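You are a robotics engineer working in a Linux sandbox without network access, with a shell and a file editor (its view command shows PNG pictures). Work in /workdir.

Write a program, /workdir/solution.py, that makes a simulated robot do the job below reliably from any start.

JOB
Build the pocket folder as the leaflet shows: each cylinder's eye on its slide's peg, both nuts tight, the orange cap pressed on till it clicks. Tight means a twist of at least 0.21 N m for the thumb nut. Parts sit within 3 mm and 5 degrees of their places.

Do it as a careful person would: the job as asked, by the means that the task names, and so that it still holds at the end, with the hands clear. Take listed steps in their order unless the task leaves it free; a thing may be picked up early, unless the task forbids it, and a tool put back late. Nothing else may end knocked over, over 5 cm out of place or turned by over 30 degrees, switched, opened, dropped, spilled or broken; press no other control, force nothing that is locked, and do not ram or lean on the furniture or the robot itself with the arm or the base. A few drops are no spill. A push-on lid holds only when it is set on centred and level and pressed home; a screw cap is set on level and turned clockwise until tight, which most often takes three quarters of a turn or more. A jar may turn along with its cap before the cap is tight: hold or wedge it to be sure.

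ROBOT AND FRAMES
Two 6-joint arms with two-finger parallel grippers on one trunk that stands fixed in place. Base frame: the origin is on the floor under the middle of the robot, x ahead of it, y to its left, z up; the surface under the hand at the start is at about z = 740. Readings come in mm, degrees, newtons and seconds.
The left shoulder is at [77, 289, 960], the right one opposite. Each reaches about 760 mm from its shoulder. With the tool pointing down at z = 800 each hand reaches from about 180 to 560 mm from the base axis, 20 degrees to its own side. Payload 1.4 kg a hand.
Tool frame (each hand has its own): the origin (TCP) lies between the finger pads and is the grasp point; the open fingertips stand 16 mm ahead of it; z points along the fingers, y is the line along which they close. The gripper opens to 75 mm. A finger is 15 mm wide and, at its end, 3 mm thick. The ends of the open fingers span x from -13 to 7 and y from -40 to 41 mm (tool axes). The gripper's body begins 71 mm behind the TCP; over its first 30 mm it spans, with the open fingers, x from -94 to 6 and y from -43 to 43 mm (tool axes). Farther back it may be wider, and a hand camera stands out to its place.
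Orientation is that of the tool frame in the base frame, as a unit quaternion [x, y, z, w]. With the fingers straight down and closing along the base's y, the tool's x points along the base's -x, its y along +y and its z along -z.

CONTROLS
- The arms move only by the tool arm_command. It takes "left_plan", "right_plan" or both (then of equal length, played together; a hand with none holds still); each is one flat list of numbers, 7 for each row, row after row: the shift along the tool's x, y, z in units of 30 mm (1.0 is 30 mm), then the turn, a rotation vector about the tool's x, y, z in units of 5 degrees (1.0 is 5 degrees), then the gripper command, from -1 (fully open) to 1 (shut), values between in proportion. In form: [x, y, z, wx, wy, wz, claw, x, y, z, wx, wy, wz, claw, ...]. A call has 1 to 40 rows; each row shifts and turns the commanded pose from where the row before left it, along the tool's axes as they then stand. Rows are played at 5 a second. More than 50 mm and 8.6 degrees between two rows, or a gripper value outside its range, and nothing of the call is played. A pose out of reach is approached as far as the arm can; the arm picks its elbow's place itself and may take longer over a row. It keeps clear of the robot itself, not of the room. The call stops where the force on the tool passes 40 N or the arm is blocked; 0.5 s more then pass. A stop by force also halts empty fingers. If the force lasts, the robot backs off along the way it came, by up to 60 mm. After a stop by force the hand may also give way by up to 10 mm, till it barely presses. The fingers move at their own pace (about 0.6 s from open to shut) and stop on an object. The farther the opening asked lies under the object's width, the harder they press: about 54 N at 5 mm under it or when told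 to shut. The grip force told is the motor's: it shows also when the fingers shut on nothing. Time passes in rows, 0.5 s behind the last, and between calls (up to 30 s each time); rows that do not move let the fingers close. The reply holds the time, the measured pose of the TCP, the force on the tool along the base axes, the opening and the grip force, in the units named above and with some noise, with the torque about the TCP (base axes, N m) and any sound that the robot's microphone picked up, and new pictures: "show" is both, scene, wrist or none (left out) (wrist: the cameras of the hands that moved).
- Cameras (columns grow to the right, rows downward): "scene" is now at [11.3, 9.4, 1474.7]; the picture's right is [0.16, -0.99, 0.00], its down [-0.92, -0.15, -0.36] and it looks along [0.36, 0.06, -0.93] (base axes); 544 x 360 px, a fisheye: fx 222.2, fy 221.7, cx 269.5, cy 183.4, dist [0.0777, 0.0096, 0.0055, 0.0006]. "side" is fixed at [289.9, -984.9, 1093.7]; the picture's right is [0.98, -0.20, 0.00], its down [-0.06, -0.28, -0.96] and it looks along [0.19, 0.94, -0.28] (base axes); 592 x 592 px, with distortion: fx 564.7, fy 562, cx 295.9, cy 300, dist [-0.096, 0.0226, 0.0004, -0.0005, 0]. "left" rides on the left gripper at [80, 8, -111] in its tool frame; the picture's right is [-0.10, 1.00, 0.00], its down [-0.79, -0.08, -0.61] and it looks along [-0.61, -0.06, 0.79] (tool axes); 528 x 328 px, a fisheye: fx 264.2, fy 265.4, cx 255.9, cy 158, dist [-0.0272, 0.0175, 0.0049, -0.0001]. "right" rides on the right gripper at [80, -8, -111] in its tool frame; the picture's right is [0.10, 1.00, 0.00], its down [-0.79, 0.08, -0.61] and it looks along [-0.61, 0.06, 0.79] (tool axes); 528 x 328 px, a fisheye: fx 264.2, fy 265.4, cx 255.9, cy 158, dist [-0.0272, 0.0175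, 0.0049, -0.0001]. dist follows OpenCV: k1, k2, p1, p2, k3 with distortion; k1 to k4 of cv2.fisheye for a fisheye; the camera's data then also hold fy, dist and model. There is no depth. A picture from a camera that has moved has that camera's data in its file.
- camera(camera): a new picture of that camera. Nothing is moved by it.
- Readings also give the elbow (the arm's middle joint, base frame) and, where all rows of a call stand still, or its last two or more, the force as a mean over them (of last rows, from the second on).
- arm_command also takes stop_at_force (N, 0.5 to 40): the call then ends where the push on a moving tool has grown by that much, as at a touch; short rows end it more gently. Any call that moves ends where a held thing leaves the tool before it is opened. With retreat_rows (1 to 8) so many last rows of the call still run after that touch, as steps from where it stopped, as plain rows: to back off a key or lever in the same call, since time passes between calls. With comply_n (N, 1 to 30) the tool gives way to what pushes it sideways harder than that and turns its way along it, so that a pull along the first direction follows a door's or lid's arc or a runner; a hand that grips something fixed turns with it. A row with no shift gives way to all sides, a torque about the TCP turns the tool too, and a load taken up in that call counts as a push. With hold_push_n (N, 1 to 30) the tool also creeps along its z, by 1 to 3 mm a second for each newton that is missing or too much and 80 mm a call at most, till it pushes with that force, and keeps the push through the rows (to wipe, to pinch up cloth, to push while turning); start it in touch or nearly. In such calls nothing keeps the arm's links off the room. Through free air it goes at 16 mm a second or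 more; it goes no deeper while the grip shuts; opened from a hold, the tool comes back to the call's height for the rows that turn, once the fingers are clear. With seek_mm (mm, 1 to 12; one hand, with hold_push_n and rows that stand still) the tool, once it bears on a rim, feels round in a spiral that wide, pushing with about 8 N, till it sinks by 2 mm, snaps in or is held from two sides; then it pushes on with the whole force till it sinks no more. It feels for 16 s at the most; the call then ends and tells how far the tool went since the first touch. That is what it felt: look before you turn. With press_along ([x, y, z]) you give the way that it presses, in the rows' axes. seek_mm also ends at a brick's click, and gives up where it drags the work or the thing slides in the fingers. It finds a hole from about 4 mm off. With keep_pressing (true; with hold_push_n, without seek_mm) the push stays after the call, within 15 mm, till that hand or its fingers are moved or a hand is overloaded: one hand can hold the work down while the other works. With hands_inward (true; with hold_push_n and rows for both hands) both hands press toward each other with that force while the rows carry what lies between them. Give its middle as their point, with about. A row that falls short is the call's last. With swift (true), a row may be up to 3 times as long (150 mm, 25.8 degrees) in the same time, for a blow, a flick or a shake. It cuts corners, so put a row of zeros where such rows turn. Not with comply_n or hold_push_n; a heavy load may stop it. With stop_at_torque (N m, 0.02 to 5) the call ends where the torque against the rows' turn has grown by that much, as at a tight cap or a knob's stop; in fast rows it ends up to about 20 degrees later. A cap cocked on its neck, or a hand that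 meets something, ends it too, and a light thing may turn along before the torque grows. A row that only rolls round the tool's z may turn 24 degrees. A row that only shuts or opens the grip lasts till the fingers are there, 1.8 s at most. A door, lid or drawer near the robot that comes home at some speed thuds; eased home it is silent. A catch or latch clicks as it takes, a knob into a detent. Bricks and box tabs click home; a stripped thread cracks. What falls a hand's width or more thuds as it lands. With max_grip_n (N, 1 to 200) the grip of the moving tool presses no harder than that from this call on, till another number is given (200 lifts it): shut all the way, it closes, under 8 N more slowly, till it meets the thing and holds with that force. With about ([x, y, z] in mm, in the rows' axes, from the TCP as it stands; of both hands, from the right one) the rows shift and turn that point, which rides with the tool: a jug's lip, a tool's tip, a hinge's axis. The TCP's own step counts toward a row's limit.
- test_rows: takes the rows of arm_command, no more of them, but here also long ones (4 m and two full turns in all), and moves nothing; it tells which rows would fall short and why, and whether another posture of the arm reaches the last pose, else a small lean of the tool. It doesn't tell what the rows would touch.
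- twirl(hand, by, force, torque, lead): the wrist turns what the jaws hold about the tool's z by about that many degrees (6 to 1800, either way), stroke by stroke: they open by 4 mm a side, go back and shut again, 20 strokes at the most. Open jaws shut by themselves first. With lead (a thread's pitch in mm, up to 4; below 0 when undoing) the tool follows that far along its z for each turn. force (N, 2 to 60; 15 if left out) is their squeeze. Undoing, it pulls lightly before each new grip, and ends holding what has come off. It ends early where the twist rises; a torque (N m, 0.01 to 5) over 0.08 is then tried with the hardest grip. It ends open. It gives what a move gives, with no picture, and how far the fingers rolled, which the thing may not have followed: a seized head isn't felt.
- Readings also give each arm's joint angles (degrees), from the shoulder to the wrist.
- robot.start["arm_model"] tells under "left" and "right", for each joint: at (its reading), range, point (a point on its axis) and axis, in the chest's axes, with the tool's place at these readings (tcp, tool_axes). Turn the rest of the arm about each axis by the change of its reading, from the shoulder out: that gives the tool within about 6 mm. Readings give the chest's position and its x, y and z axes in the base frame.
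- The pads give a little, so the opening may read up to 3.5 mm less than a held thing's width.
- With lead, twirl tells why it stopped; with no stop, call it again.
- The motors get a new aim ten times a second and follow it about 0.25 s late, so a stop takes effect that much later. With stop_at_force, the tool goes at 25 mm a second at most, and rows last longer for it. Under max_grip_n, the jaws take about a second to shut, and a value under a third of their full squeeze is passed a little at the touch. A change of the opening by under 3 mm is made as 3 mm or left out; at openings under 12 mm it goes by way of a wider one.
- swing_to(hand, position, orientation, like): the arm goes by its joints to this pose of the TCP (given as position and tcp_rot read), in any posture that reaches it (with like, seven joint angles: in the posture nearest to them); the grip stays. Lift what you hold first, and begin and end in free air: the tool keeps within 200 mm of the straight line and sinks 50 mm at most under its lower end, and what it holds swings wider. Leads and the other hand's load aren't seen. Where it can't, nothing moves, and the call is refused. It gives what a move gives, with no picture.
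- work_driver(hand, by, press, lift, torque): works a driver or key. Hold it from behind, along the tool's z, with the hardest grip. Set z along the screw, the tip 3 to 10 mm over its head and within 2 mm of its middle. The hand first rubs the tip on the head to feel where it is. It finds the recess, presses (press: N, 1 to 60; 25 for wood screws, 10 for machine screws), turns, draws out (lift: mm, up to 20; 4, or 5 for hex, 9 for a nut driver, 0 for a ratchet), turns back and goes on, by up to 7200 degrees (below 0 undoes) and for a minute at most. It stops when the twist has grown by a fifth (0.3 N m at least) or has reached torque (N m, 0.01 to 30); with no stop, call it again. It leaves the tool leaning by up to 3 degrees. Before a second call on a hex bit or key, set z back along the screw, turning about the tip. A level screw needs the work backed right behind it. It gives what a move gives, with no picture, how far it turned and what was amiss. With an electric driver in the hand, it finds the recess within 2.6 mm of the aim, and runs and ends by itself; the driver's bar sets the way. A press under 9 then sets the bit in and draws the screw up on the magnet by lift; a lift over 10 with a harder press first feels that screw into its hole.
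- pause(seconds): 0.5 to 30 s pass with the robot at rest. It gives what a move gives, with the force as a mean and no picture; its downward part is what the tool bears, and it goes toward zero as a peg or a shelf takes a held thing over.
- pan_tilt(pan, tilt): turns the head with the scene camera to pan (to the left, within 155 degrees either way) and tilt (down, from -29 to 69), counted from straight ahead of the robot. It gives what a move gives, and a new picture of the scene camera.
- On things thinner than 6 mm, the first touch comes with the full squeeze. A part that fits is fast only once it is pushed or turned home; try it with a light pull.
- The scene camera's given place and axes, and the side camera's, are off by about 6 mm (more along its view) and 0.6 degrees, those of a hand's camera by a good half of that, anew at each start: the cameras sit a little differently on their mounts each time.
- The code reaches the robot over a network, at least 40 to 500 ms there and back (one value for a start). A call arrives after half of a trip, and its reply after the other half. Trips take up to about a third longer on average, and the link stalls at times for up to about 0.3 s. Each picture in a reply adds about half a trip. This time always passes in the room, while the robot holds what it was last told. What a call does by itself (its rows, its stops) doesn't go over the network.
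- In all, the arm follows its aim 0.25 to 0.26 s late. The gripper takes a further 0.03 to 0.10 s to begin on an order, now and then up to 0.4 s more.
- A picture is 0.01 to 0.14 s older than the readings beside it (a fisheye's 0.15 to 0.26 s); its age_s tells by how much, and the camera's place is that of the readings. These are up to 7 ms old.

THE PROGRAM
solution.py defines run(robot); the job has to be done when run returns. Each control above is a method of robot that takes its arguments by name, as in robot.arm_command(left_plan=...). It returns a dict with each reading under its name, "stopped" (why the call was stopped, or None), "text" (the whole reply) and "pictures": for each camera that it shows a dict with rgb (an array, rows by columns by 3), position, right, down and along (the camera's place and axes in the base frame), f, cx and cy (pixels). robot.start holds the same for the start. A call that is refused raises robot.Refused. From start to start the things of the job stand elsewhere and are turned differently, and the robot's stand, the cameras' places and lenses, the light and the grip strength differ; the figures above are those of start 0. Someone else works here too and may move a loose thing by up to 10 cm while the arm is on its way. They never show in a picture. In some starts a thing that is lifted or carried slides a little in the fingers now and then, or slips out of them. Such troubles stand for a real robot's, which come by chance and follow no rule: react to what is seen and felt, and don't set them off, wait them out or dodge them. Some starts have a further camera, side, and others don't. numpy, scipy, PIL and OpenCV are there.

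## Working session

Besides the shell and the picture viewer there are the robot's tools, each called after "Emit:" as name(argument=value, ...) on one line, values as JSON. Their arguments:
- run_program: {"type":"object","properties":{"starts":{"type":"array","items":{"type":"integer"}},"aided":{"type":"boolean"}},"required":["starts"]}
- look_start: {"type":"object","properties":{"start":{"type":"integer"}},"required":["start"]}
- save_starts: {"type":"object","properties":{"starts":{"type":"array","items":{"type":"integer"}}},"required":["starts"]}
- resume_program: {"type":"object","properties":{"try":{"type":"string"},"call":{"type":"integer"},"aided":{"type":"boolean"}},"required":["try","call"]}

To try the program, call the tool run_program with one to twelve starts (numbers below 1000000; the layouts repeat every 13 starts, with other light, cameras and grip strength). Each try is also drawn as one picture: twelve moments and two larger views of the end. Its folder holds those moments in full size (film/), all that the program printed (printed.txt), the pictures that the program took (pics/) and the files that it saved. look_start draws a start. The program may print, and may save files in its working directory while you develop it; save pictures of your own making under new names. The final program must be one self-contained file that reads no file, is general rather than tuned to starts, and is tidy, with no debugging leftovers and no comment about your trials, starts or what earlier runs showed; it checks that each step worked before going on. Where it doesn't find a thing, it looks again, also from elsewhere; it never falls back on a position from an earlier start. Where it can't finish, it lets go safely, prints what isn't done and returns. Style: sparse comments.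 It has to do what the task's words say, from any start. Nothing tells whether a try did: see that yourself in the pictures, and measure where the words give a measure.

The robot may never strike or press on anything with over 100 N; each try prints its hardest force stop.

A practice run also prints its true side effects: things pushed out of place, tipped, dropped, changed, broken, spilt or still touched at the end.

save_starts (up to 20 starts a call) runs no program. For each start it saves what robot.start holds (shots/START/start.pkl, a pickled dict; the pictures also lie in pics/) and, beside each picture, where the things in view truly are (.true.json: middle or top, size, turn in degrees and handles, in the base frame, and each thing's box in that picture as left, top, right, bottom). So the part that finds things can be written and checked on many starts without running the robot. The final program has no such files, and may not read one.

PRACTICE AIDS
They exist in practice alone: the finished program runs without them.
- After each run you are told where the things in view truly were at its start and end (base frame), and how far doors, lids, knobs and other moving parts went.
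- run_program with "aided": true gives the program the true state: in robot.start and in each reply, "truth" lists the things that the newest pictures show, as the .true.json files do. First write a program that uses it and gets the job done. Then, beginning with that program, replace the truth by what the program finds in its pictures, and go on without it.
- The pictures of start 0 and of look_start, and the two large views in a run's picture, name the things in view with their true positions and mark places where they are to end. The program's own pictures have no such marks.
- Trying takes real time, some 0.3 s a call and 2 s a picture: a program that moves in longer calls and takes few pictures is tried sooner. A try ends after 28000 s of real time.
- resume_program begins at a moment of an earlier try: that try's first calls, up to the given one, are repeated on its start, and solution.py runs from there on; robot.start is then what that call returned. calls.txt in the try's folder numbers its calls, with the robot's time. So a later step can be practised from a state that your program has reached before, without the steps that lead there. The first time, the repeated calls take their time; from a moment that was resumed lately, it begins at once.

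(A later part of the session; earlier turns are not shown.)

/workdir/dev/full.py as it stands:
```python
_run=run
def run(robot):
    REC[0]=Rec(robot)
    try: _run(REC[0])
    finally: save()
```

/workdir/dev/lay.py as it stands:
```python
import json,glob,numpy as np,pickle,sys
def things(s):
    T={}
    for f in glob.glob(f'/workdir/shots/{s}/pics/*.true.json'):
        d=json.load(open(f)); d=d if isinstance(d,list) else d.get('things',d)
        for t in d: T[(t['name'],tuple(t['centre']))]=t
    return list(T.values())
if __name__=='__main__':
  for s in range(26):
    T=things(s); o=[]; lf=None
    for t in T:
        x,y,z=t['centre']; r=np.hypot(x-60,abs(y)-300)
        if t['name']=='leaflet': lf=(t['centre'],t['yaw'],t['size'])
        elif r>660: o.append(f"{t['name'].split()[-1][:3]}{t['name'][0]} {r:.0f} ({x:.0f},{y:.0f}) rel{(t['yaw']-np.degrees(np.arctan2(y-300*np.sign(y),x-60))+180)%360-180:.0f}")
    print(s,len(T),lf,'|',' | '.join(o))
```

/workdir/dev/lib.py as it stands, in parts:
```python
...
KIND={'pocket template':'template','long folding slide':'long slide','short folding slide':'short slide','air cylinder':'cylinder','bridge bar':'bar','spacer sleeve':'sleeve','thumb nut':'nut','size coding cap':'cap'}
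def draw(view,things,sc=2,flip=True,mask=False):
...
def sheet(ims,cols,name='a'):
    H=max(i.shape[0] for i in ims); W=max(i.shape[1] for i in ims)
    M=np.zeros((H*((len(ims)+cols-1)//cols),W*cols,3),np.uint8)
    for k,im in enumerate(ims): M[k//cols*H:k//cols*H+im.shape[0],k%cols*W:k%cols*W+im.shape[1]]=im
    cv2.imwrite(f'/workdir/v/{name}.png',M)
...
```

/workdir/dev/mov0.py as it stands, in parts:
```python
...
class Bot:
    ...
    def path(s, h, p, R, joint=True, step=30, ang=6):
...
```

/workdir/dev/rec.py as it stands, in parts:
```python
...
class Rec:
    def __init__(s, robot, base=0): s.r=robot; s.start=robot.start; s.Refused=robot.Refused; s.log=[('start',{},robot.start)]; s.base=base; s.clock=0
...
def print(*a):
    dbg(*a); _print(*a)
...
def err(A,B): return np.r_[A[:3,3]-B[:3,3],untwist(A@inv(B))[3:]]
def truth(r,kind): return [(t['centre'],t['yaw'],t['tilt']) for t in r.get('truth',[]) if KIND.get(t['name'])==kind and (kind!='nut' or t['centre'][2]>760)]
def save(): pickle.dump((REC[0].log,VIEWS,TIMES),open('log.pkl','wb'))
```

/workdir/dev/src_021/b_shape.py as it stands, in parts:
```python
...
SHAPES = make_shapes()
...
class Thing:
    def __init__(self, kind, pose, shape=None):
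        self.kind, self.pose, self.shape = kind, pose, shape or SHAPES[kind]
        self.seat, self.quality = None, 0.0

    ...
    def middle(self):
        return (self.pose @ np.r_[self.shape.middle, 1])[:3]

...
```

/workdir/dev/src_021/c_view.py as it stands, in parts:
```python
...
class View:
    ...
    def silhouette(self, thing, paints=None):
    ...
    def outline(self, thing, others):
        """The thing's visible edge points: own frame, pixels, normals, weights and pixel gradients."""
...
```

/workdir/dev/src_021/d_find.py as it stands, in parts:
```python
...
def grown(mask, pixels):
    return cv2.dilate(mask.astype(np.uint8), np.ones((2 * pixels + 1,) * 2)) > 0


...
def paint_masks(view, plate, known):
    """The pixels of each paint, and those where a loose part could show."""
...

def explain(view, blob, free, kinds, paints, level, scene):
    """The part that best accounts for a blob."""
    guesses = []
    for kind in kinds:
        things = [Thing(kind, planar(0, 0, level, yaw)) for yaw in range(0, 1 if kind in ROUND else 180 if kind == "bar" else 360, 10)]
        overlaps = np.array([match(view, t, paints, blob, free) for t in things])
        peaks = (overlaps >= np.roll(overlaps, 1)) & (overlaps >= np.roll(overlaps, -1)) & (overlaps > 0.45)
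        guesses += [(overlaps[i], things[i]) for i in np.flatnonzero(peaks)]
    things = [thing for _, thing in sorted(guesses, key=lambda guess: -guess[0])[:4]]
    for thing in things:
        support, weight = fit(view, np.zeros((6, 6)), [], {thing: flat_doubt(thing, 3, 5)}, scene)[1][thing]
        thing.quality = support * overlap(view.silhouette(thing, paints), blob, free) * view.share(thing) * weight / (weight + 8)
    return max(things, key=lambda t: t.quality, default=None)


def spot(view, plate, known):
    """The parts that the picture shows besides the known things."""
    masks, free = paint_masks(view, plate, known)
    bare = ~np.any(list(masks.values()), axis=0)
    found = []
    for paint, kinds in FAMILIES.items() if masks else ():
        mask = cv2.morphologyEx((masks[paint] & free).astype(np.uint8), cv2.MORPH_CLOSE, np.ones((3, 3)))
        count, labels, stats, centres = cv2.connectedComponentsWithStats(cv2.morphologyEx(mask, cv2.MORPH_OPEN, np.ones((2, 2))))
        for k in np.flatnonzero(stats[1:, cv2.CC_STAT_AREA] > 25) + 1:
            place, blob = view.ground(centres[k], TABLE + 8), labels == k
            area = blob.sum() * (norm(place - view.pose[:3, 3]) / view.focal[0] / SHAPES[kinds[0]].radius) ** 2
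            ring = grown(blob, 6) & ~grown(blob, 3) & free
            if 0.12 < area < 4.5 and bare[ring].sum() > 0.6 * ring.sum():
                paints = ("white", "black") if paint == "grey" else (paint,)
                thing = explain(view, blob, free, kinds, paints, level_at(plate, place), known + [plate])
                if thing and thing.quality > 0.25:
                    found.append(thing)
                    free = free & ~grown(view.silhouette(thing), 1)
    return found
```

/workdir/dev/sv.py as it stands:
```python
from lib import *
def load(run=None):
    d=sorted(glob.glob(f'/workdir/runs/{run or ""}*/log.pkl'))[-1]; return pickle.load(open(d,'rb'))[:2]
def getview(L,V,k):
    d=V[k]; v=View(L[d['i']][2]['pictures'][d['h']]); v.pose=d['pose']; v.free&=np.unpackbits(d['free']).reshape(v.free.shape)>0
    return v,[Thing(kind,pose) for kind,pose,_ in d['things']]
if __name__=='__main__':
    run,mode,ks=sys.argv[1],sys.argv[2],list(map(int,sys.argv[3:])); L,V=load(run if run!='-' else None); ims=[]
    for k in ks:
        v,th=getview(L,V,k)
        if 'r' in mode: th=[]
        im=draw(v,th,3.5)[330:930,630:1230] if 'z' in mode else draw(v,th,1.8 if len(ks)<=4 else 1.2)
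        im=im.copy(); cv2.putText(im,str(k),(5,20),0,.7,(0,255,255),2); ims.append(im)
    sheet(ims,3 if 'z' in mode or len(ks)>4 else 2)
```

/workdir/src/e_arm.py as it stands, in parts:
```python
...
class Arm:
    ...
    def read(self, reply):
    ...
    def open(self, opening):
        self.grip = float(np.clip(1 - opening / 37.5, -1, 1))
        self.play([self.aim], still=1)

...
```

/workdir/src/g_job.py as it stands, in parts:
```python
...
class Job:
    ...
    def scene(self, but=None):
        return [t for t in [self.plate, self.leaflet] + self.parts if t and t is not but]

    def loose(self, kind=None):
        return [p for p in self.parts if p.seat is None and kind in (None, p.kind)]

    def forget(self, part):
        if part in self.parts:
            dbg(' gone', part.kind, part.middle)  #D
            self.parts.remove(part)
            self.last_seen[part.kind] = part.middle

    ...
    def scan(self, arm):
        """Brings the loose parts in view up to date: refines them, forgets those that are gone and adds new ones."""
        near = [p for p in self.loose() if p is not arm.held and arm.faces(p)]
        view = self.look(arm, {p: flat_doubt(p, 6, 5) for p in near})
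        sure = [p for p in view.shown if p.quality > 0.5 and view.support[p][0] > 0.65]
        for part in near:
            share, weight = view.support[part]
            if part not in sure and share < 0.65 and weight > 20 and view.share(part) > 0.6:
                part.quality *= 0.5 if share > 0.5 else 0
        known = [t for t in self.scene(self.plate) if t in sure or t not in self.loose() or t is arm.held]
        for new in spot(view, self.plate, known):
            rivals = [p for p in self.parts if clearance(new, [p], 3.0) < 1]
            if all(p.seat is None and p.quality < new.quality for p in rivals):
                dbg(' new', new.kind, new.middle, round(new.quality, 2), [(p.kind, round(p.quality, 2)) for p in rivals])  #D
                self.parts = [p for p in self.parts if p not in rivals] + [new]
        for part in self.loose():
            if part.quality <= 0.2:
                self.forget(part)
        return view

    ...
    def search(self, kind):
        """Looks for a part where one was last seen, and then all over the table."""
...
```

View /workdir/v/a.png

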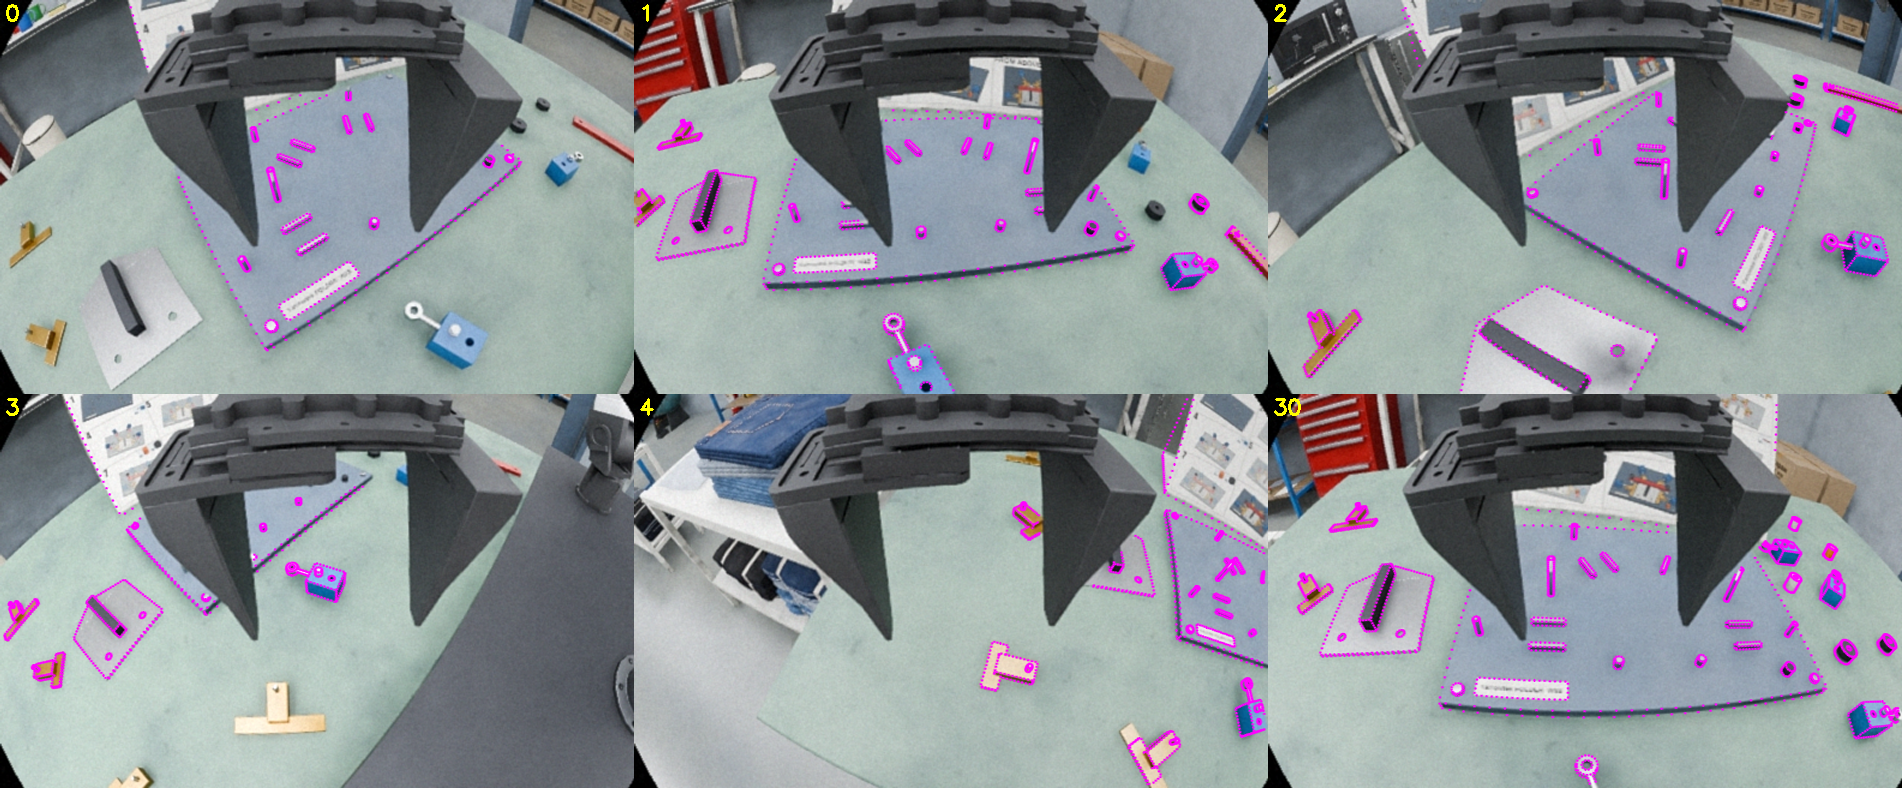

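```bash
cd /workdir/dev; cat > m1.py <<'E'
from sv import *
run=sys.argv[1]; L,V=load(run); ims=[]
COL={'blue':(255,0,0),'brass':(0,255,255),'orange':(0,128,255),'red':(0,0,255),'black':(0,0,0),'white':(255,255,255)}
for k in map(int,sys.argv[2:]):
    v,th=getview(L,V,k); known=[t for t in th if t.kind=='leaflet']
    masks,free=paint_masks(v,th[0],known)
    im=np.where(free[...,None],128,70).astype(np.uint8).repeat(3,2)
    for p,c in COL.items():
        if masks: im[masks[p]]=c
    found=spot(v,th[0],known); print(k,[(t.kind,t.middle.round(),round(t.quality,2)) for t in found])
    ims+=[draw(v,found,1.6),cv2.resize(im,None,fx=1.6,fy=1.6,interpolation=cv2.INTER_NEAREST)[::-1,::-1]]
sheet(ims,2)
E
python3 m1.py 022_start3 3 4
```

```text
3 [('cylinder', array([341.,  32., 757.]), np.float64(0.7)), ('short slide', array([315., 370., 752.]), np.float64(0.35)), ('short slide', array([263., 179., 752.]), np.float64(0.56)), ('short slide', array([544., 398., 752.]), np.float64(0.59)), ('long slide', array([726., 428., 752.]), np.float64(0.44)), ('template', array([532., 269., 750.]), np.float64(0.73))]
4 [('cylinder', array([342.,  31., 757.]), np.float64(0.63)), ('long slide', array([263., 178., 752.]), np.float64(0.54)), ('short slide', array([315., 369., 752.]), np.float64(0.7)), ('short slide', array([545., 397., 752.]), np.float64(0.42))]
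```

View /workdir/v/a.png

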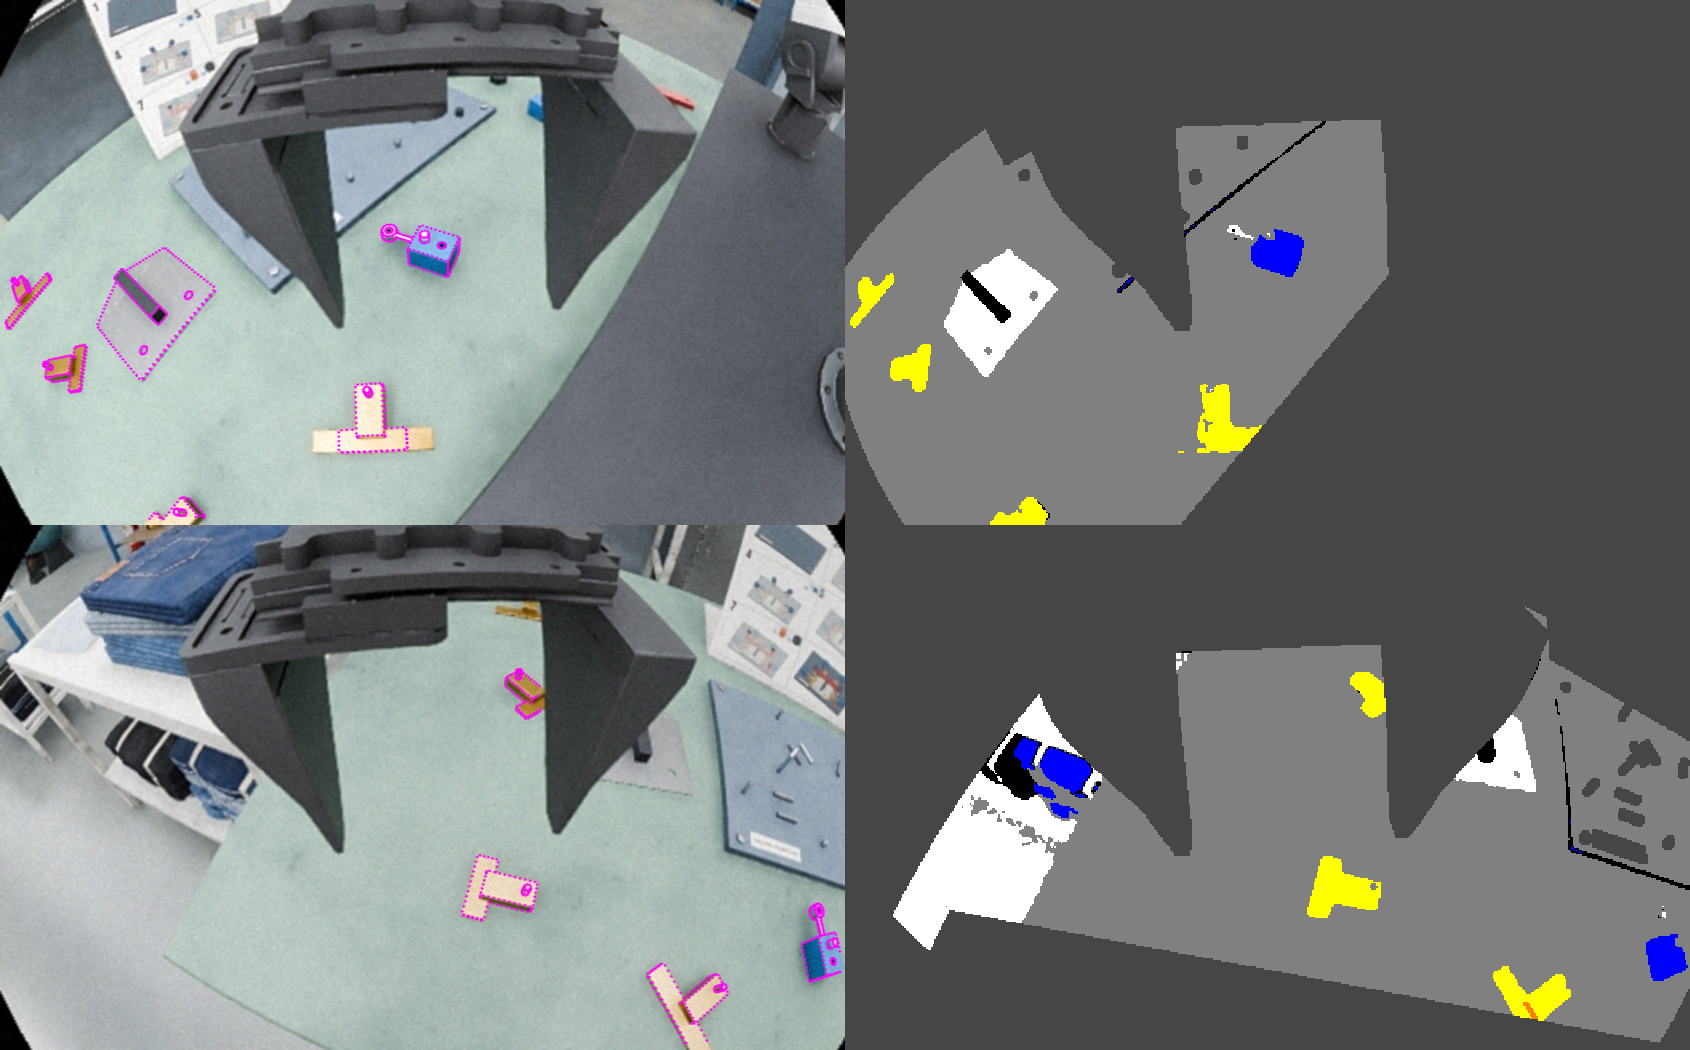

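```bash
cd /workdir/dev; cat > m2.py <<'E'
from sv import *
import lay
R={'long slide':[],'short slide':[]}
for d in sorted(glob.glob('/workdir/runs/02[23]_start*')):
    s=int(d.split('start')[1]); L,V=load(os.path.basename(d))
    T=[t for t in lay.things(s) if 'slide' in t['name']]
    for k in range(len(V)):
        if not any('slide' in kind and sup and sup[0]>0.5 for kind,_,sup in V[k]['things']): continue
        v,th=getview(L,V,k)
        for t,(_,_,sup) in zip(th,V[k]['things']):
            if 'slide' in t.kind and sup and sup[0]>0.5 and sup[1]>10:
                P,uv,normal,weight,_=v.outline(Thing('long slide',t.pose),[o for o in th if o is not t])
                outer=np.abs(P[:,1])>31
                if weight[outer].sum()>6:
                    off,clear=v.search(uv[outer],normal[outer],3)
                    share=(weight[outer]*clear*(np.abs(off)<1.5)).sum()/weight[outer].sum()
                    tr=min(T,key=lambda x:norm(np.array(x['centre'][:2])-t.middle[:2]))
                    R[KIND[tr['name']]].append((round(share,2),round(weight[outer].sum()),s,k))
print(len(R['long slide']),sorted(R['long slide'])[:12]); print(len(R['short slide']),sorted(R['short slide'])[-12:])
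E
python3 m2.py | sed 's/np.float64//g'
```

```text
98 [((0.92), 7, 3, 6), ((0.92), 7, 4, 5), ((0.92), 8, 10, 4), ((0.93), 6, 5, 6), ((0.93), 10, 3, 8), ((0.93), 15, 7, 8), ((0.93), 29, 10, 5), ((0.97), 15, 3, 35), ((0.97), 16, 10, 8), ((0.97), 19, 6, 16), ((0.98), 17, 3, 7), ((0.98), 19, 6, 22)]
91 [((0.03), 19, 10, 3), ((0.03), 22, 3, 35), ((0.04), 14, 7, 7), ((0.04), 19, 10, 3), ((0.04), 29, 3, 34), ((0.05), 16, 10, 4), ((0.05), 27, 3, 5), ((0.06), 12, 12, 2), ((0.07), 9, 12, 6), ((0.07), 13, 10, 9), ((0.08), 13, 10, 9), ((0.09), 13, 3, 31)]
```

```bash
cd /workdir; python3 - <<'E'
p='/workdir/src/d_find.py'; s=open(p).read()
s=s.replace('''def explain(view''','''def gauged(view, part, scene):
    """The part itself, or the slide of the other length if the blade's outer ends say so."""
    if "slide" in part.kind:
        P, uv, normal, weight, _ = view.outline(Thing("long slide", part.pose), [t for t in scene if t is not part])
        outer = np.abs(P[:, 1]) > 31
        if weight[outer].sum() > 10:
            offset, clear = view.search(uv[outer], normal[outer], 3)
            share = np.average(clear * (np.abs(offset) < 1.5), weights=weight[outer])
            kind = "long slide" if share > 0.7 else "short slide" if share < 0.25 else part.kind
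            if kind != part.kind:
                return Thing(kind, part.pose, quality=part.quality)
    return part


def explain(view''')
s=s.replace("found.append(thing)\n                    free = free & ~grown(view.silhouette(thing), 1)","found.append(gauged(view, thing, known))\n                    free = free & ~grown(view.silhouette(found[-1]), 1)")
open(p,'w').write(s)
p='/workdir/src/b_shape.py'; s=open(p).read()
s=s.replace('''    def __init__(self, kind, pose, shape=None):
        self.kind, self.pose, self.shape = kind, pose, shape or SHAPES[kind]
        self.seat, self.quality = None, 0.0''','''    def __init__(self, kind, pose, shape=None, quality=0.0):
        self.kind, self.pose, self.shape = kind, pose, shape or SHAPES[kind]
        self.seat, self.quality = None, quality''')
open(p,'w').write(s)
p='/workdir/src/g_job.py'; s=open(p).read()
s=s.replace('''        for part in self.loose():
            if part.quality <= 0.2:
                self.forget(part)
''','''        self.parts = [gauged(view, p, self.scene()) if p in sure else p for p in self.parts]
        for part in self.loose():
            if part.quality <= 0.2:
                self.forget(part)
''')
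open(p,'w').write(s)
p='/workdir/dev/rec.py'; s=open(p).read()
s=s.replace('''def truth(r,kind): return [(t['centre'],t['yaw'],t['tilt']) for t in r.get('truth',[]) if KIND.get(t['name'])==kind and (kind!='nut' or t['centre'][2]>760)]''',
'''def truth(r,kind):
    at=[np.array(r[h+'_position']) for h in SIDE]
    return [(*map(int,t['centre']),int(t['yaw']),t['tilt']) for t in r.get('truth',[]) if KIND.get(t['name'])==kind and min(norm(a-t['centre']) for a in at)<90]''')
open(p,'w').write(s)
E
dev/mk.sh dev/full.py
```

```text
(no output)
```

Emit:
run_program(starts=[1,2,3,4,5,6], aided=true)

```text
start 1: the program ran to its end; ended at 2139 s after 1096 calls; force stops 0; side effects: none; picture: runs/024_start1/film.png
truly, at the start (base frame, mm): pocket template middle [352.0, 427.0, 750.0], turned -14.0 degrees; long folding slide middle [241.0, 270.0, 752.0], turned -131.0 degrees; air cylinder middle [404.0, -146.0, 757.0], turned 167.0 degrees; long folding slide middle [675.0, 568.0, 752.0], turned 78.0 degrees; air cylinder middle [270.0, -22.0, 757.0], turned 65.0 degrees; short folding slide middle [539.0, 464.0, 752.0], turned 4.0 degrees; air cylinder middle [338.0, 91.0, 757.0], turned -153.0 degrees; short folding slide middle [551.0, 385.0, 752.0], turned -167.0 degrees; air cylinder middle [569.0, -233.0, 757.0], turned 134.0 degrees; bridge bar middle [410.0, -382.0, 745.0], turned -117.0 degrees; spacer sleeve middle [374.0, -87.0, 751.0], turned -25.0 degrees; spacer sleeve middle [418.0, -89.0, 751.0], turned -37.0 degrees; thumb nut middle [764.0, -292.0, 747.0], turned 18.0 degrees; thumb nut middle [712.0, -182.0, 747.0], turned -84.0 degrees; size coding cap middle [268.0, -116.0, 752.0], turned 81.0 degrees
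truly, at the end (base frame, mm): pocket template middle [455.0, 131.0, 762.0], turned -90.0 degrees; long folding slide middle [441.0, 40.0, 764.0], turned -90.0 degrees; air cylinder middle [442.0, -7.0, 769.0], turned -91.0 degrees; long folding slide middle [441.0, 220.0, 764.0], turned 90.0 degrees; air cylinder middle [441.0, 268.0, 769.0], turned 90.0 degrees; short folding slide middle [535.0, 87.0, 764.0], turned -26.0 degrees; air cylinder middle [578.0, 194.0, 769.0], turned 27.0 degrees; short folding slide middle [535.0, 173.0, 764.0], turned 25.0 degrees; air cylinder middle [578.0, 65.0, 769.0], turned -26.0 degrees; bridge bar middle [495.0, 130.0, 778.0], turned -90.0 degrees; spacer sleeve middle [495.0, 228.0, 763.0], turned 16.0 degrees; spacer sleeve middle [494.0, 32.0, 763.0], turned -26.0 degrees; thumb nut middle [495.0, 228.0, 791.0], turned 74.0 degrees; thumb nut middle [495.0, 32.0, 791.0], turned -103.0 degrees; size coding cap middle [393.0, -5.0, 764.0], turned -38.0 degrees
Nut tight at about 0.44 N m.
Nut tight at about 0.40 N m.
Trying again: the cap would not go on.
The pocket folder is built.

start 2: the program ran to its end; ended at 293 s after 149 calls; force stops 0; side effects: none; picture: runs/024_start2/film.png
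truly, at the start (base frame, mm): pocket template middle [216.0, 6.0, 750.0], turned 59.0 degrees; long folding slide middle [477.0, 301.0, 752.0], turned 141.0 degrees; air cylinder middle [478.0, -493.0, 757.0], turned -18.0 degrees; long folding slide middle [446.0, 140.0, 752.0], turned 110.0 degrees; air cylinder middle [481.0, -587.0, 757.0], turned 46.0 degrees; short folding slide middle [642.0, 362.0, 752.0], turned 45.0 degrees; air cylinder middle [263.0, -162.0, 757.0], turned -173.0 degrees; short folding slide middle [555.0, 164.0, 752.0], turned -125.0 degrees; air cylinder middle [714.0, -439.0, 757.0], turned -150.0 degrees; bridge bar middle [243.0, -518.0, 745.0], turned 23.0 degrees; spacer sleeve middle [450.0, -655.0, 751.0], turned 147.0 degrees; spacer sleeve middle [559.0, -452.0, 751.0], turned 146.0 degrees; thumb nut middle [643.0, -339.0, 747.0], turned 120.0 degrees; thumb nut middle [376.0, -367.0, 747.0], turned 46.0 degrees; size coding cap middle [585.0, -363.0, 752.0], turned 19.0 degrees
truly, at the end (base frame, mm): pocket template middle [218.0, 6.0, 750.0], turned 59.0 degrees; long folding slide middle [477.0, 301.0, 752.0], turned 141.0 degrees; air cylinder middle [478.0, -493.0, 757.0], turned -18.0 degrees; long folding slide middle [446.0, 140.0, 752.0], turned 110.0 degrees; air cylinder middle [481.0, -587.0, 757.0], turned 46.0 degrees; short folding slide middle [642.0, 362.0, 752.0], turned 45.0 degrees; air cylinder middle [263.0, -162.0, 757.0], turned -173.0 degrees; short folding slide middle [555.0, 164.0, 752.0], turned -125.0 degrees; air cylinder middle [714.0, -439.0, 757.0], turned -150.0 degrees; bridge bar middle [243.0, -518.0, 745.0], turned 23.0 degrees; spacer sleeve middle [450.0, -655.0, 751.0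], turned 147.0 degrees; spacer sleeve middle [559.0, -452.0, 751.0], turned 146.0 degrees; thumb nut middle [643.0, -339.0, 747.0], turned 120.0 degrees; thumb nut middle [376.0, -367.0, 747.0], turned 46.0 degrees; size coding cap middle [585.0, -363.0, 752.0], turned 19.0 degrees; folded jeans middle [532.0, 834.0, 846.0], turned 84.0 degrees
Trying again: the right arm fell short: out of reach.
Trying again: the right arm fell short: stopped in row 7 (right hand): the held thing left the tool; the commanded pose is now the measured one.
Trying again: no template was found.
Trying again: the right arm fell short: out of reach.
Trying again: the right arm fell short: out of reach.
Trying again: the right arm fell short: out of reach.
Trying again: the right arm fell short: out of reach.
Stopped: the right arm fell short: out of reach. Not done: 1 x template, 2 x long slide, 2 x short slide, 4 x cylinder, 2 x sleeve, 1 x bar, 2 x nut, 1 x cap, tightening the nuts.

start 3: the program ran to its end; ended at 606 s after 333 calls; force stops 0; side effects: pf slide2 is still touched; picture: runs/024_start3/film.png
truly, at the start (base frame, mm): pocket template middle [531.0, 275.0, 750.0], turned -81.0 degrees; long folding slide middle [264.0, 186.0, 752.0], turned -46.0 degrees; air cylinder middle [365.0, -267.0, 757.0], turned 80.0 degrees; long folding slide middle [727.0, 434.0, 752.0], turned 6.0 degrees; air cylinder middle [582.0, -339.0, 757.0], turned 137.0 degrees; short folding slide middle [315.0, 376.0, 752.0], turned -87.0 degrees; air cylinder middle [342.0, 40.0, 757.0], turned -162.0 degrees; short folding slide middle [545.0, 404.0, 752.0], turned 55.0 degrees; air cylinder middle [659.0, -263.0, 757.0], turned -91.0 degrees; bridge bar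 middle [302.0, -454.0, 745.0], turned 16.0 degrees; spacer sleeve middle [773.0, -383.0, 751.0], turned -142.0 degrees; spacer sleeve middle [586.0, -250.0, 751.0], turned 44.0 degrees; thumb nut middle [463.0, -278.0, 747.0], turned -44.0 degrees; thumb nut middle [467.0, -392.0, 747.0], turned 59.0 degrees; size coding cap middle [685.0, -419.0, 752.0], turned 159.0 degrees
truly, at the end (base frame, mm): pocket template middle [506.0, -20.0, 762.0], turned -90.0 degrees; long folding slide middle [491.0, 71.0, 764.0], turned 90.0 degrees; air cylinder middle [365.0, -267.0, 757.0], turned 80.0 degrees; long folding slide middle [491.0, -111.0, 764.0], turned -90.0 degrees; air cylinder middle [582.0, -339.0, 757.0], turned 137.0 degrees; short folding slide middle [590.0, -56.0, 836.0], turned -26.0 degrees; air cylinder middle [342.0, 40.0, 757.0], turned -162.0 degrees; short folding slide middle [585.0, 23.0, 764.0], turned 25.0 degrees; air cylinder middle [659.0, -263.0, 757.0], turned -91.0 degrees; bridge bar middle [302.0, -454.0, 745.0], turned 16.0 degrees; spacer sleeve middle [773.0, -383.0, 751.0], turned -142.0 degrees; spacer sleeve middle [586.0, -250.0, 751.0], turned 44.0 degrees; thumb nut middle [463.0, -278.0, 747.0], turned -44.0 degrees; thumb nut middle [467.0, -392.0, 747.0], turned 59.0 degrees; size coding cap middle [685.0, -419.0, 752.0], turned 159.0 degrees; leaflet middle [820.0, -67.0, 873.0], turned -98.0 degrees
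Trying again: the left arm fell short: out of reach.
Trying again: the left arm fell short: stopped in row 9 (left hand): the held thing left the tool; the commanded pose is now the measured one.
Trying again: the short slide sits badly in the fingers.
Stopped: there is no place to put the short slide down. Not done: 2 x short slide, 4 x cylinder, 2 x sleeve, 1 x bar, 2 x nut, 1 x cap, tightening the nuts.
While withdrawing: there is no place to put the short slide down.
While withdrawing: there is no place to put the short slide down.
While withdrawing: there is no place to put the short slide down.

start 4: the program ran to its end; ended at 3564 s after 1924 calls; force stops 0; side effects: pf nut0 is still touched; picture: runs/024_start4/film.png
truly, at the start (base frame, mm): pocket template middle [493.0, 367.0, 750.0], turned -90.0 degrees; long folding slide middle [452.0, 602.0, 752.0], turned 161.0 degrees; air cylinder middle [362.0, -139.0, 757.0], turned 52.0 degrees; long folding slide middle [664.0, 424.0, 752.0], turned -177.0 degrees; air cylinder middle [384.0, 71.0, 757.0], turned -171.0 degrees; short folding slide middle [740.0, 293.0, 752.0], turned 60.0 degrees; air cylinder middle [406.0, 200.0, 757.0], turned 179.0 degrees; short folding slide middle [374.0, 481.0, 752.0], turned -150.0 degrees; air cylinder middle [684.0, -269.0, 757.0], turned -178.0 degrees; bridge bar middle [362.0, -288.0, 745.0], turned -5.0 degrees; spacer sleeve middle [531.0, -291.0, 751.0], turned 2.0 degrees; spacer sleeve middle [541.0, -149.0, 751.0], turned -118.0 degrees; thumb nut middle [795.0, -280.0, 747.0], turned -27.0 degrees; thumb nut middle [501.0, -203.0, 747.0], turned 37.0 degrees; size coding cap middle [620.0, -127.0, 752.0], turned -80.0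 degrees
truly, at the end (base frame, mm): pocket template middle [506.0, 80.0, 762.0], turned -90.0 degrees; long folding slide middle [491.0, 171.0, 764.0], turned 90.0 degrees; air cylinder middle [628.0, 143.0, 769.0], turned 26.0 degrees; long folding slide middle [491.0, -11.0, 764.0], turned -90.0 degrees; air cylinder middle [490.0, -58.0, 769.0], turned -90.0 degrees; short folding slide middle [585.0, 37.0, 764.0], turned -25.0 degrees; air cylinder middle [492.0, 218.0, 769.0], turned 90.0 degrees; short folding slide middle [585.0, 123.0, 764.0], turned 25.0 degrees; air cylinder middle [628.0, 16.0, 769.0], turned -26.0 degrees; bridge bar middle [545.0, 79.0, 778.0], turned -90.0 degrees; spacer sleeve middle [545.0, -18.0, 763.0], turned 117.0 degrees; spacer sleeve middle [545.0, 178.0, 763.0], turned -48.0 degrees; thumb nut middle [535.0, 186.0, 840.0], turned 41.0 degrees; thumb nut middle [545.0, -18.0, 797.0], turned 5.0 degrees; size coding cap middle [620.0, -127.0, 752.0], turned -80.0 degrees; leaflet middle [832.0, 5.0, 873.0], turned -85.0 degrees
Trying again: the nut would not go on.
Trying again: the nut would not go on.
Trying again: the nut would not go on.
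Stopped: the left arm refused a move (row 2 steps farther than a row can; nothing moved). Not done: 1 x nut, 1 x cap, tightening the nuts.
While withdrawing: the left arm refused a move (row 2 steps farther than a row can; nothing moved).
While withdrawing: the left arm refused a move (row 2 steps farther than a row can; nothing moved).
While withdrawing: the left arm refused a move (row 3 steps farther than a row can; nothing moved).

start 5: the program ran to its end; ended at 230 s after 134 calls; force stops 0; side effects: none; picture: runs/024_start5/film.png
truly, at the start (base frame, mm): pocket template middle [274.0, 105.0, 750.0], turned -93.0 degrees; long folding slide middle [487.0, 532.0, 752.0], turned -173.0 degrees; air cylinder middle [799.0, -232.0, 757.0], turned 46.0 degrees; long folding slide middle [732.0, 554.0, 752.0], turned -20.0 degrees; air cylinder middle [543.0, -314.0, 757.0], turned -129.0 degrees; short folding slide middle [484.0, 399.0, 752.0], turned -162.0 degrees; air cylinder middle [509.0, -144.0, 757.0], turned -51.0 degrees; short folding slide middle [606.0, 485.0, 752.0], turned -149.0 degrees; air cylinder middle [640.0, -200.0, 757.0], turned 59.0 degrees; bridge bar middle [373.0, -410.0, 745.0], turned -46.0 degrees; spacer sleeve middle [708.0, -214.0, 751.0], turned 164.0 degrees; spacer sleeve middle [373.0, 58.0, 751.0], turned -124.0 degrees; thumb nut middle [359.0, -19.0, 747.0], turned 65.0 degrees; thumb nut middle [395.0, -170.0, 747.0], turned 128.0 degrees; size coding cap middle [694.0, -284.0, 752.0], turned 31.0 degrees
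truly, at the end (base frame, mm): pocket template middle [506.0, 80.0, 762.0], turned -90.0 degrees; long folding slide middle [491.0, 171.0, 764.0], turned 90.0 degrees; air cylinder middle [799.0, -232.0, 757.0], turned 46.0 degrees; long folding slide middle [679.0, 536.0, 752.0], turned -20.0 degrees; air cylinder middle [543.0, -314.0, 757.0], turned -129.0 degrees; short folding slide middle [484.0, 399.0, 752.0], turned -162.0 degrees; air cylinder middle [509.0, -144.0, 757.0], turned -51.0 degrees; short folding slide middle [606.0, 485.0, 752.0], turned -149.0 degrees; air cylinder middle [640.0, -200.0, 757.0], turned 59.0 degrees; bridge bar middle [373.0, -410.0, 745.0], turned -46.0 degrees; spacer sleeve middle [708.0, -214.0, 751.0], turned 164.0 degrees; spacer sleeve middle [373.0, 58.0, 751.0], turned -124.0 degrees; thumb nut middle [359.0, -19.0, 747.0], turned 65.0 degrees; thumb nut middle [395.0, -170.0, 747.0], turned 128.0 degrees; size coding cap middle [694.0, -284.0, 752.0], turned 31.0 degrees
Trying again: the long slide is out of reach.
Trying again: the long slide is out of reach.
Trying again: the long slide is out of reach.
Trying again: the long slide is out of reach.
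Trying again: the long slide is out of reach.
Trying again: the long slide is out of reach.
Trying again: the long slide is out of reach.
Stopped: the long slide is out of reach. Not done: 1 x long slide, 2 x short slide, 4 x cylinder, 2 x sleeve, 1 x bar, 2 x nut, 1 x cap, tightening the nuts.

start 6: the program ran to its end; ended at 279 s after 171 calls; force stops 0; side effects: none; picture: runs/024_start6/film.png
truly, at the start (base frame, mm): pocket template middle [458.0, 260.0, 750.0], turned -172.0 degrees; long folding slide middle [395.0, 400.0, 752.0], turned 80.0 degrees; air cylinder middle [459.0, -307.0, 757.0], turned -85.0 degrees; long folding slide middle [787.0, 330.0, 752.0], turned -18.0 degrees; air cylinder middle [564.0, -221.0, 757.0], turned -164.0 degrees; short folding slide middle [608.0, 356.0, 752.0], turned -154.0 degrees; air cylinder middle [276.0, -225.0, 757.0], turned 131.0 degrees; short folding slide middle [637.0, 251.0, 752.0], turned 148.0 degrees; air cylinder middle [705.0, -319.0, 757.0], turned -98.0 degrees; bridge bar middle [463.0, -491.0, 745.0], turned 98.0 degrees; spacer sleeve middle [534.0, -313.0, 751.0], turned -167.0 degrees; spacer sleeve middle [670.0, -248.0, 751.0], turned 93.0 degrees; thumb nut middle [323.0, -49.0, 747.0], turned 69.0 degrees; thumb nut middle [349.0, -326.0, 747.0], turned -49.0 degrees; size coding cap middle [573.0, -401.0, 752.0], turned -102.0 degrees
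truly, at the end (base frame, mm): pocket template middle [507.0, -21.0, 762.0], turned -90.0 degrees; long folding slide middle [491.0, 71.0, 764.0], turned 90.0 degrees; air cylinder middle [459.0, -307.0, 757.0], turned -85.0 degrees; long folding slide middle [492.0, -101.0, 766.0], turned -91.0 degrees; air cylinder middle [564.0, -221.0, 757.0], turned -164.0 degrees; short folding slide middle [608.0, 356.0, 752.0], turned -154.0 degrees; air cylinder middle [276.0, -225.0, 757.0], turned 131.0 degrees; short folding slide middle [637.0, 251.0, 752.0], turned 148.0 degrees; air cylinder middle [705.0, -319.0, 757.0], turned -98.0 degrees; bridge bar middle [463.0, -491.0, 745.0], turned 98.0 degrees; spacer sleeve middle [534.0, -313.0, 751.0], turned -167.0 degrees; spacer sleeve middle [670.0, -248.0, 751.0], turned 93.0 degrees; thumb nut middle [323.0, -49.0, 747.0], turned 69.0 degrees; thumb nut middle [349.0, -326.0, 747.0], turned -49.0 degrees; size coding cap middle [573.0, -401.0, 752.0], turned -102.0 degrees
Trying again: the long slide is not home.
Trying again: the long slide is out of reach.
Trying again: the long slide is out of reach.
Trying again: the long slide is out of reach.
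Trying again: the long slide is out of reach.
Trying again: the long slide is out of reach.
Trying again: the long slide is out of reach.
Stopped: the long slide is out of reach. Not done: 1 x long slide, 2 x short slide, 4 x cylinder, 2 x sleeve, 1 x bar, 2 x nut, 1 x cap, tightening the nuts.
```

```bash
cd /workdir; sed -n '/CHECKPOINT/,$p' runs/024_start2/dbg.txt | sed 's/np.float64//g' | cut -c1-230 | head -50; sed -n '30,45p' runs/024_start2/calls.txt | cut -c1-200
```

```text
CHECKPOINT 32 before template 64s
PLAN template [214.28  14.01 750.  ] 3.1 right True 40.0 15.0 [  50.   37.  113.   36.   50. -102.] [ 30.  31. 125. -13. 108.  24.]
   look 14 #34 73s r [-0.5 -1.2 -0.1 -0.  -0.  -0. ] tem:0.87/171
  !! 36 arm_command None ["right hand out of reach, approached as far as the arm can: row 4 (row 4: the arm would meet the robot's body; short by 5"]
Trying again: the right arm fell short: out of reach.
PLAN template [213.29  14.85 750.  ] 3.1 right True 40.0 15.0 [  50.   36.  113.   37.   50. -102.] [ 30.  31. 125. -13. 108.  25.]
   look 15 #42 85s r [ 0.  -0.1 -0.2  0.1  0.   0. ] tem:0.84/150
   look 16 #45 90s r [ 0.1 -0.  -0.8  0.1 -0.   0. ] tem:0.86/178
 down [-0.62 -0.5  -4.46  0.13  0.4   0.31] 3.8156106143945863
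   look 17 #48 93s r [-0.4  0.   0.2 -0.1  0.  -0.1] tem:0.88/165
 shut 15.8 [ 0.34 -0.37 -2.58 -0.65  0.29  0.48]
  !! 49 arm_command stopped in row 7 (right hand): the held thing left the tool; the commanded pose is now the measured one []
Trying again: the right arm fell short: stopped in row 7 (right hand): the held thing left the tool; the commanded pose is now the measured one.
 gone template [215.73  17.46 791.86]
   look 18 #56 112s r [-0.6  0.6 -0.  -0.1 -0.3 -0.1] pla:0.92/168 cyl:0.91/129 nut:0.69/37
   look 19 #58 116s r [ 0.1 -0.3  0.2  0.  -0.1  0.1] pla:0.79/421 lon:0.90/70 nut:0.76/41 cap:0.94/34 sle:0.94/34
 new long slide [473.71 309.88 752.1 ] 0.54 [('long slide', (0.51))]
   look 20 #60 119s r [-0.7  0.1  0.3 -0.  -0.  -0.1] pla:0.90/541 lon:0.86/87 sho:0.92/56 lon:0.90/60
 new cap [ 585.08 -355.68  751.  ] 0.56 [('cap', (0.55))]
   look 21 #62 123s r [ 0.5  0.3 -0.3 -0.   0.1  0. ] pla:0.82/384 cyl:0.84/92 nut:0.75/55 cap:0.96/46
   look 22 #64 127s r [-0.1  0.4  0.2 -0.1 -0.1  0.1] pla:0.92/292 cyl:0.91/105 nut:0.75/45
 new nut [ 374.53 -358.58  747.37] 0.48 [('nut', (0.47))]
   look 23 #66 132s r [-0.2  0.2  0.7 -0.   0.  -0. ] pla:0.85/352 cyl:0.92/67 cyl:0.95/71 cyl:0.87/77 bar:0.98/80 nut:0.72/34
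   look 24 #68 136s r [-0.2  0.2  0.2 -0.   0.1 -0. ] pla:0.85/385 cyl:0.74/68 nut:0.74/49 cyl:0.96/128 cyl:0.90/105 sle:0.75/33 sle:0.94/46 cap:0.94/40
 new sleeve [ 559.21 -443.45  750.7 ] 0.53 [('sleeve', (0.49))]
   look 25 #70 140s r [-0.4 -0.2  0.2  0.1 -0.1  0.2] pla:0.91/42 cyl:0.85/68 nut:0.71/40 cyl:0.93/130 cyl:0.93/125 sle:0.90/46 cap:0.95/35 sle:0.94/42
   look 26 #72 145s r [ 0.7 -0.6  0.  -0.2  0.3  0. ] pla:0.76/247 lon:0.95/91 sho:0.93/67 lon:0.85/60
   look 27 #74 149s r [-1.2 -0.1 -0.2  0.  -0.2  0. ] pla:0.80/188 cyl:0.86/109 nut:0.71/76 cap?:0.83/10
   look 28 #76 152s r [ 0.3 -0.3  0.5  0.  -0.  -0.1] pla:0.84/41 cyl:0.91/87 nut:0.81/68 cap:0.96/54 sle:0.89/17
   look 29 #78 155s r [-0.1 -0.5  0.1  0.1 -0.   0. ] cyl:0.84/79 cyl:0.90/18 sle:0.84/10 sle:0.93/63
   look 30 #81 163s l [-2.1  0.8 -0.   0.1 -0.1 -0.1] pla:0.80/351 lon:0.90/121 sho:0.91/61 sho:0.79/35 cyl:0.92/72 lon:0.88/97
   look 31 #83 166s l [1.5 0.3 0.5 0.  0.2 0.1] pla:0.89/535 lon:0.89/110 sho:0.84/46 lon:0.94/76 nut:0.61/19
   look 32 #85 170s l [ 0.  -0.7  0.2  0.  -0.1 -0.2] pla:0.86/273 lon:0.83/115 sho:0.91/88 sho:0.91/92 lon:0.92/24
   look 33 #87 174s l [ 0.3  0.4  0.9 -0.2  0.1 -0.1] pla:0.89/149 lon:0.80/11 lon:0.84/70
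   look 34 #89 179s l [ 0.2  0.4 -0.6 -0.1 -0.1  0.2] pla:0.81/75 lon:0.87/67 lon:0.87/54
 new short slide [552.19 173.28 752.1 ] 0.6 [('short slide', (0.6))]
   look 35 #91 182s l [-0.7  0.6 -0.6 -0.  -0.  -0.1] pla:0.88/74 lon:0.83/98 sho:0.84/77 lon:0.84/121 sho:0.93/81
   look 36 #93 186s l [ 0.   0.2  0.1 -0.1  0.  -0. ] sho:0.81/62 lon:0.90/83
   look 37 #95 191s l [-1.8 -0.6 -0.2  0.1 -0.4 -0.1] pla:0.85/349
   look 38 #97 194s l [ 1.6 -0.8  0.4  0.1  0.2 -0. ] pla:0.75/39 sho:0.87/98 sho:0.87/14
   look 39 #99 198s l [-0.2 -0.4 -0.1  0.1 -0.  -0.1] sho:0.87/116
   look 40 #101 201s l [ 0.  0. -0. -0. -0.  0.]
Trying again: no template was found.
   look 41 #106 212s l [-0.8 -0.2 -0.3  0.  -0.1  0.1] pla:0.86/366 lon:0.83/109 sho:0.90/58 cyl:0.93/98 lon:0.94/62 sho:0.80/80
   look 42 #108 215s l [ 1.   0.6  0.7 -0.   0.1 -0. ] pla:0.90/468 lon:0.94/95 cyl:0.92/90 lon:0.95/37 nut:0.71/38 sho:0.90/62
   look 43 #110 219s l [-0.6 -0.2  0.3  0.1  0.  -0.1] pla:0.88/257 lon:0.71/125 sho:0.93/62 sho:0.94/97
   look 44 #112 223s l [ 0.5 -0.1  0.3 -0.   0.1 -0. ] pla:0.86/114 lon:0.86/50 cyl?:0.55/3 lon:0.87/68
 new template [216.4   14.48 750.  ] 0.53 []
PLAN template [216.4   14.48 750.  ] 3.1 right True 35.0 15.0 [ 52.  35. 114.  34.  54. -98.] [ 29.  32. 120.  -5. 105.  25.]
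   look 45 #115 235s r [ 0.2 -0.  -0.1  0.   0.   0.1] tem:0.90/151
30 60.5 s camera
31 64.5 s arm_command
32 64.8 s camera
33 73.2 s arm_command
34 73.4 s camera
35 76.3 s arm_command
36 77.8 s arm_command
37 78.9 s arm_command
38 80.0 s arm_command
39 82.5 s arm_command
40 83.8 s swing_to
41 85.3 s arm_command
42 85.6 s camera
43 88.5 s arm_command
44 90.2 s arm_command
45 90.4 s camera
```

```bash
cd /workdir/dev; cat > tx.py <<'E'
from sv import *
L,V=load(sys.argv[1])
for i in map(int,sys.argv[2:]):
    n,k,r=L[i]; h='left' if 'left_plan' in k or k.get('hand')=='left' or k.get('camera')=='left' else 'right'
    print(i,n,h,{a:(len(b)//7 if 'plan' in a else b) for a,b in k.items()},r[h+'_position'],r[h+'_joint angles'],r[h+'_grip_width'],r[h+'_finger_force'],r[h+'_contact_force'])
    for l in r['text'].split('\n'):
        if l and not l.startswith(('left_','right_','chest','head','clock','truth')) and n!='camera': print('    ',l[:600])
E
python3 tx.py 024_start2 36 46 47 48 49; grep -h -A1 -B3 '!!' ../runs/024_start3/dbg.txt | cut -c1-200; python3 sv.py 024_start2 - 16 17 18 19
```

```text
36 arm_command right {'right_plan': 5} [220.1, 7.6, 770.5] [50.1, 35.4, 0.0, 112.6, 37.9, 49.9, -101.4] 40.9 0.0 [-0.4, 0.0, 2.6]
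     right hand out of reach, approached as far as the arm can: row 4 (row 4: the arm would meet the robot's body; short by 5.0 mm and 1.0 degrees)
     right joints allow a turn about the tool's z of: [230.0, 0.0]
46 arm_command right {'right_plan': 3} [219.1, 3.9, 765.0] [49.9, 36.3, 0.0, 112.8, 37.8, 50.0, -101.5] 40.9 0.0 [-2.3, -1.6, 2.8]
     right joints allow a turn about the tool's z of: [230.0, 0.0]
47 arm_command right {'right_plan': 3, 'max_grip_n': 200} [220.0, 4.5, 764.9] [49.9, 36.3, 0.0, 112.8, 37.6, 50.0, -101.6] 15.8 55.2 [-0.5, -0.9, 3.6]
     right joints allow a turn about the tool's z of: [230.0, -10.0]
CHECKPOINT 67 before long slide 123s
PLAN long slide [262.77 179.62 752.1 ] 2.3 left True 10.0 42.3 [  32.   16.  144.   23.   77. -105.] [26. 59. 62. 50. 91. 24.]
   look 22 #70 131s l [-1.4 -0.5  0.5  0.1 -0.1  0.2] pla:0.94/110 cyl:0.88/143 lon:0.94/147
  !! 72 arm_command None ["left hand out of reach, approached as far as the arm can: row 4 (row 4: the arm would meet the robot's body; short by 4."]
Trying again: the left arm fell short: out of reach.
--
    poise 2.2 [ 0.08 -0.59  1.1  -0.54 -0.03  0.14]
    poise 2.83 [-0.08  0.82 -1.36  0.58 -0.02 -0.18]
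    poise 0.79 [-0.04  0.51 -0.62  0.58  0.09 -0.1 ]
  !! 229 arm_command stopped in row 9 (left hand): the held thing left the tool; the commanded pose is now the measured one []
Trying again: the left arm fell short: stopped in row 9 (left hand): the held thing left the tool; the commanded pose is now the measured one.Traceback (most recent call last):
  File "/workdir/dev/tx.py", line 5, in <module>
    print(i,n,h,{a:(len(b)//7 if 'plan' in a else b) for a,b in k.items()},r[h+'_position'],r[h+'_joint angles'],r[h+'_grip_width'],r[h+'_finger_force'],r[h+'_contact_force'])
                                                                           ~^^^^^^^^^^^^^^^
KeyError: 'right_position'
```

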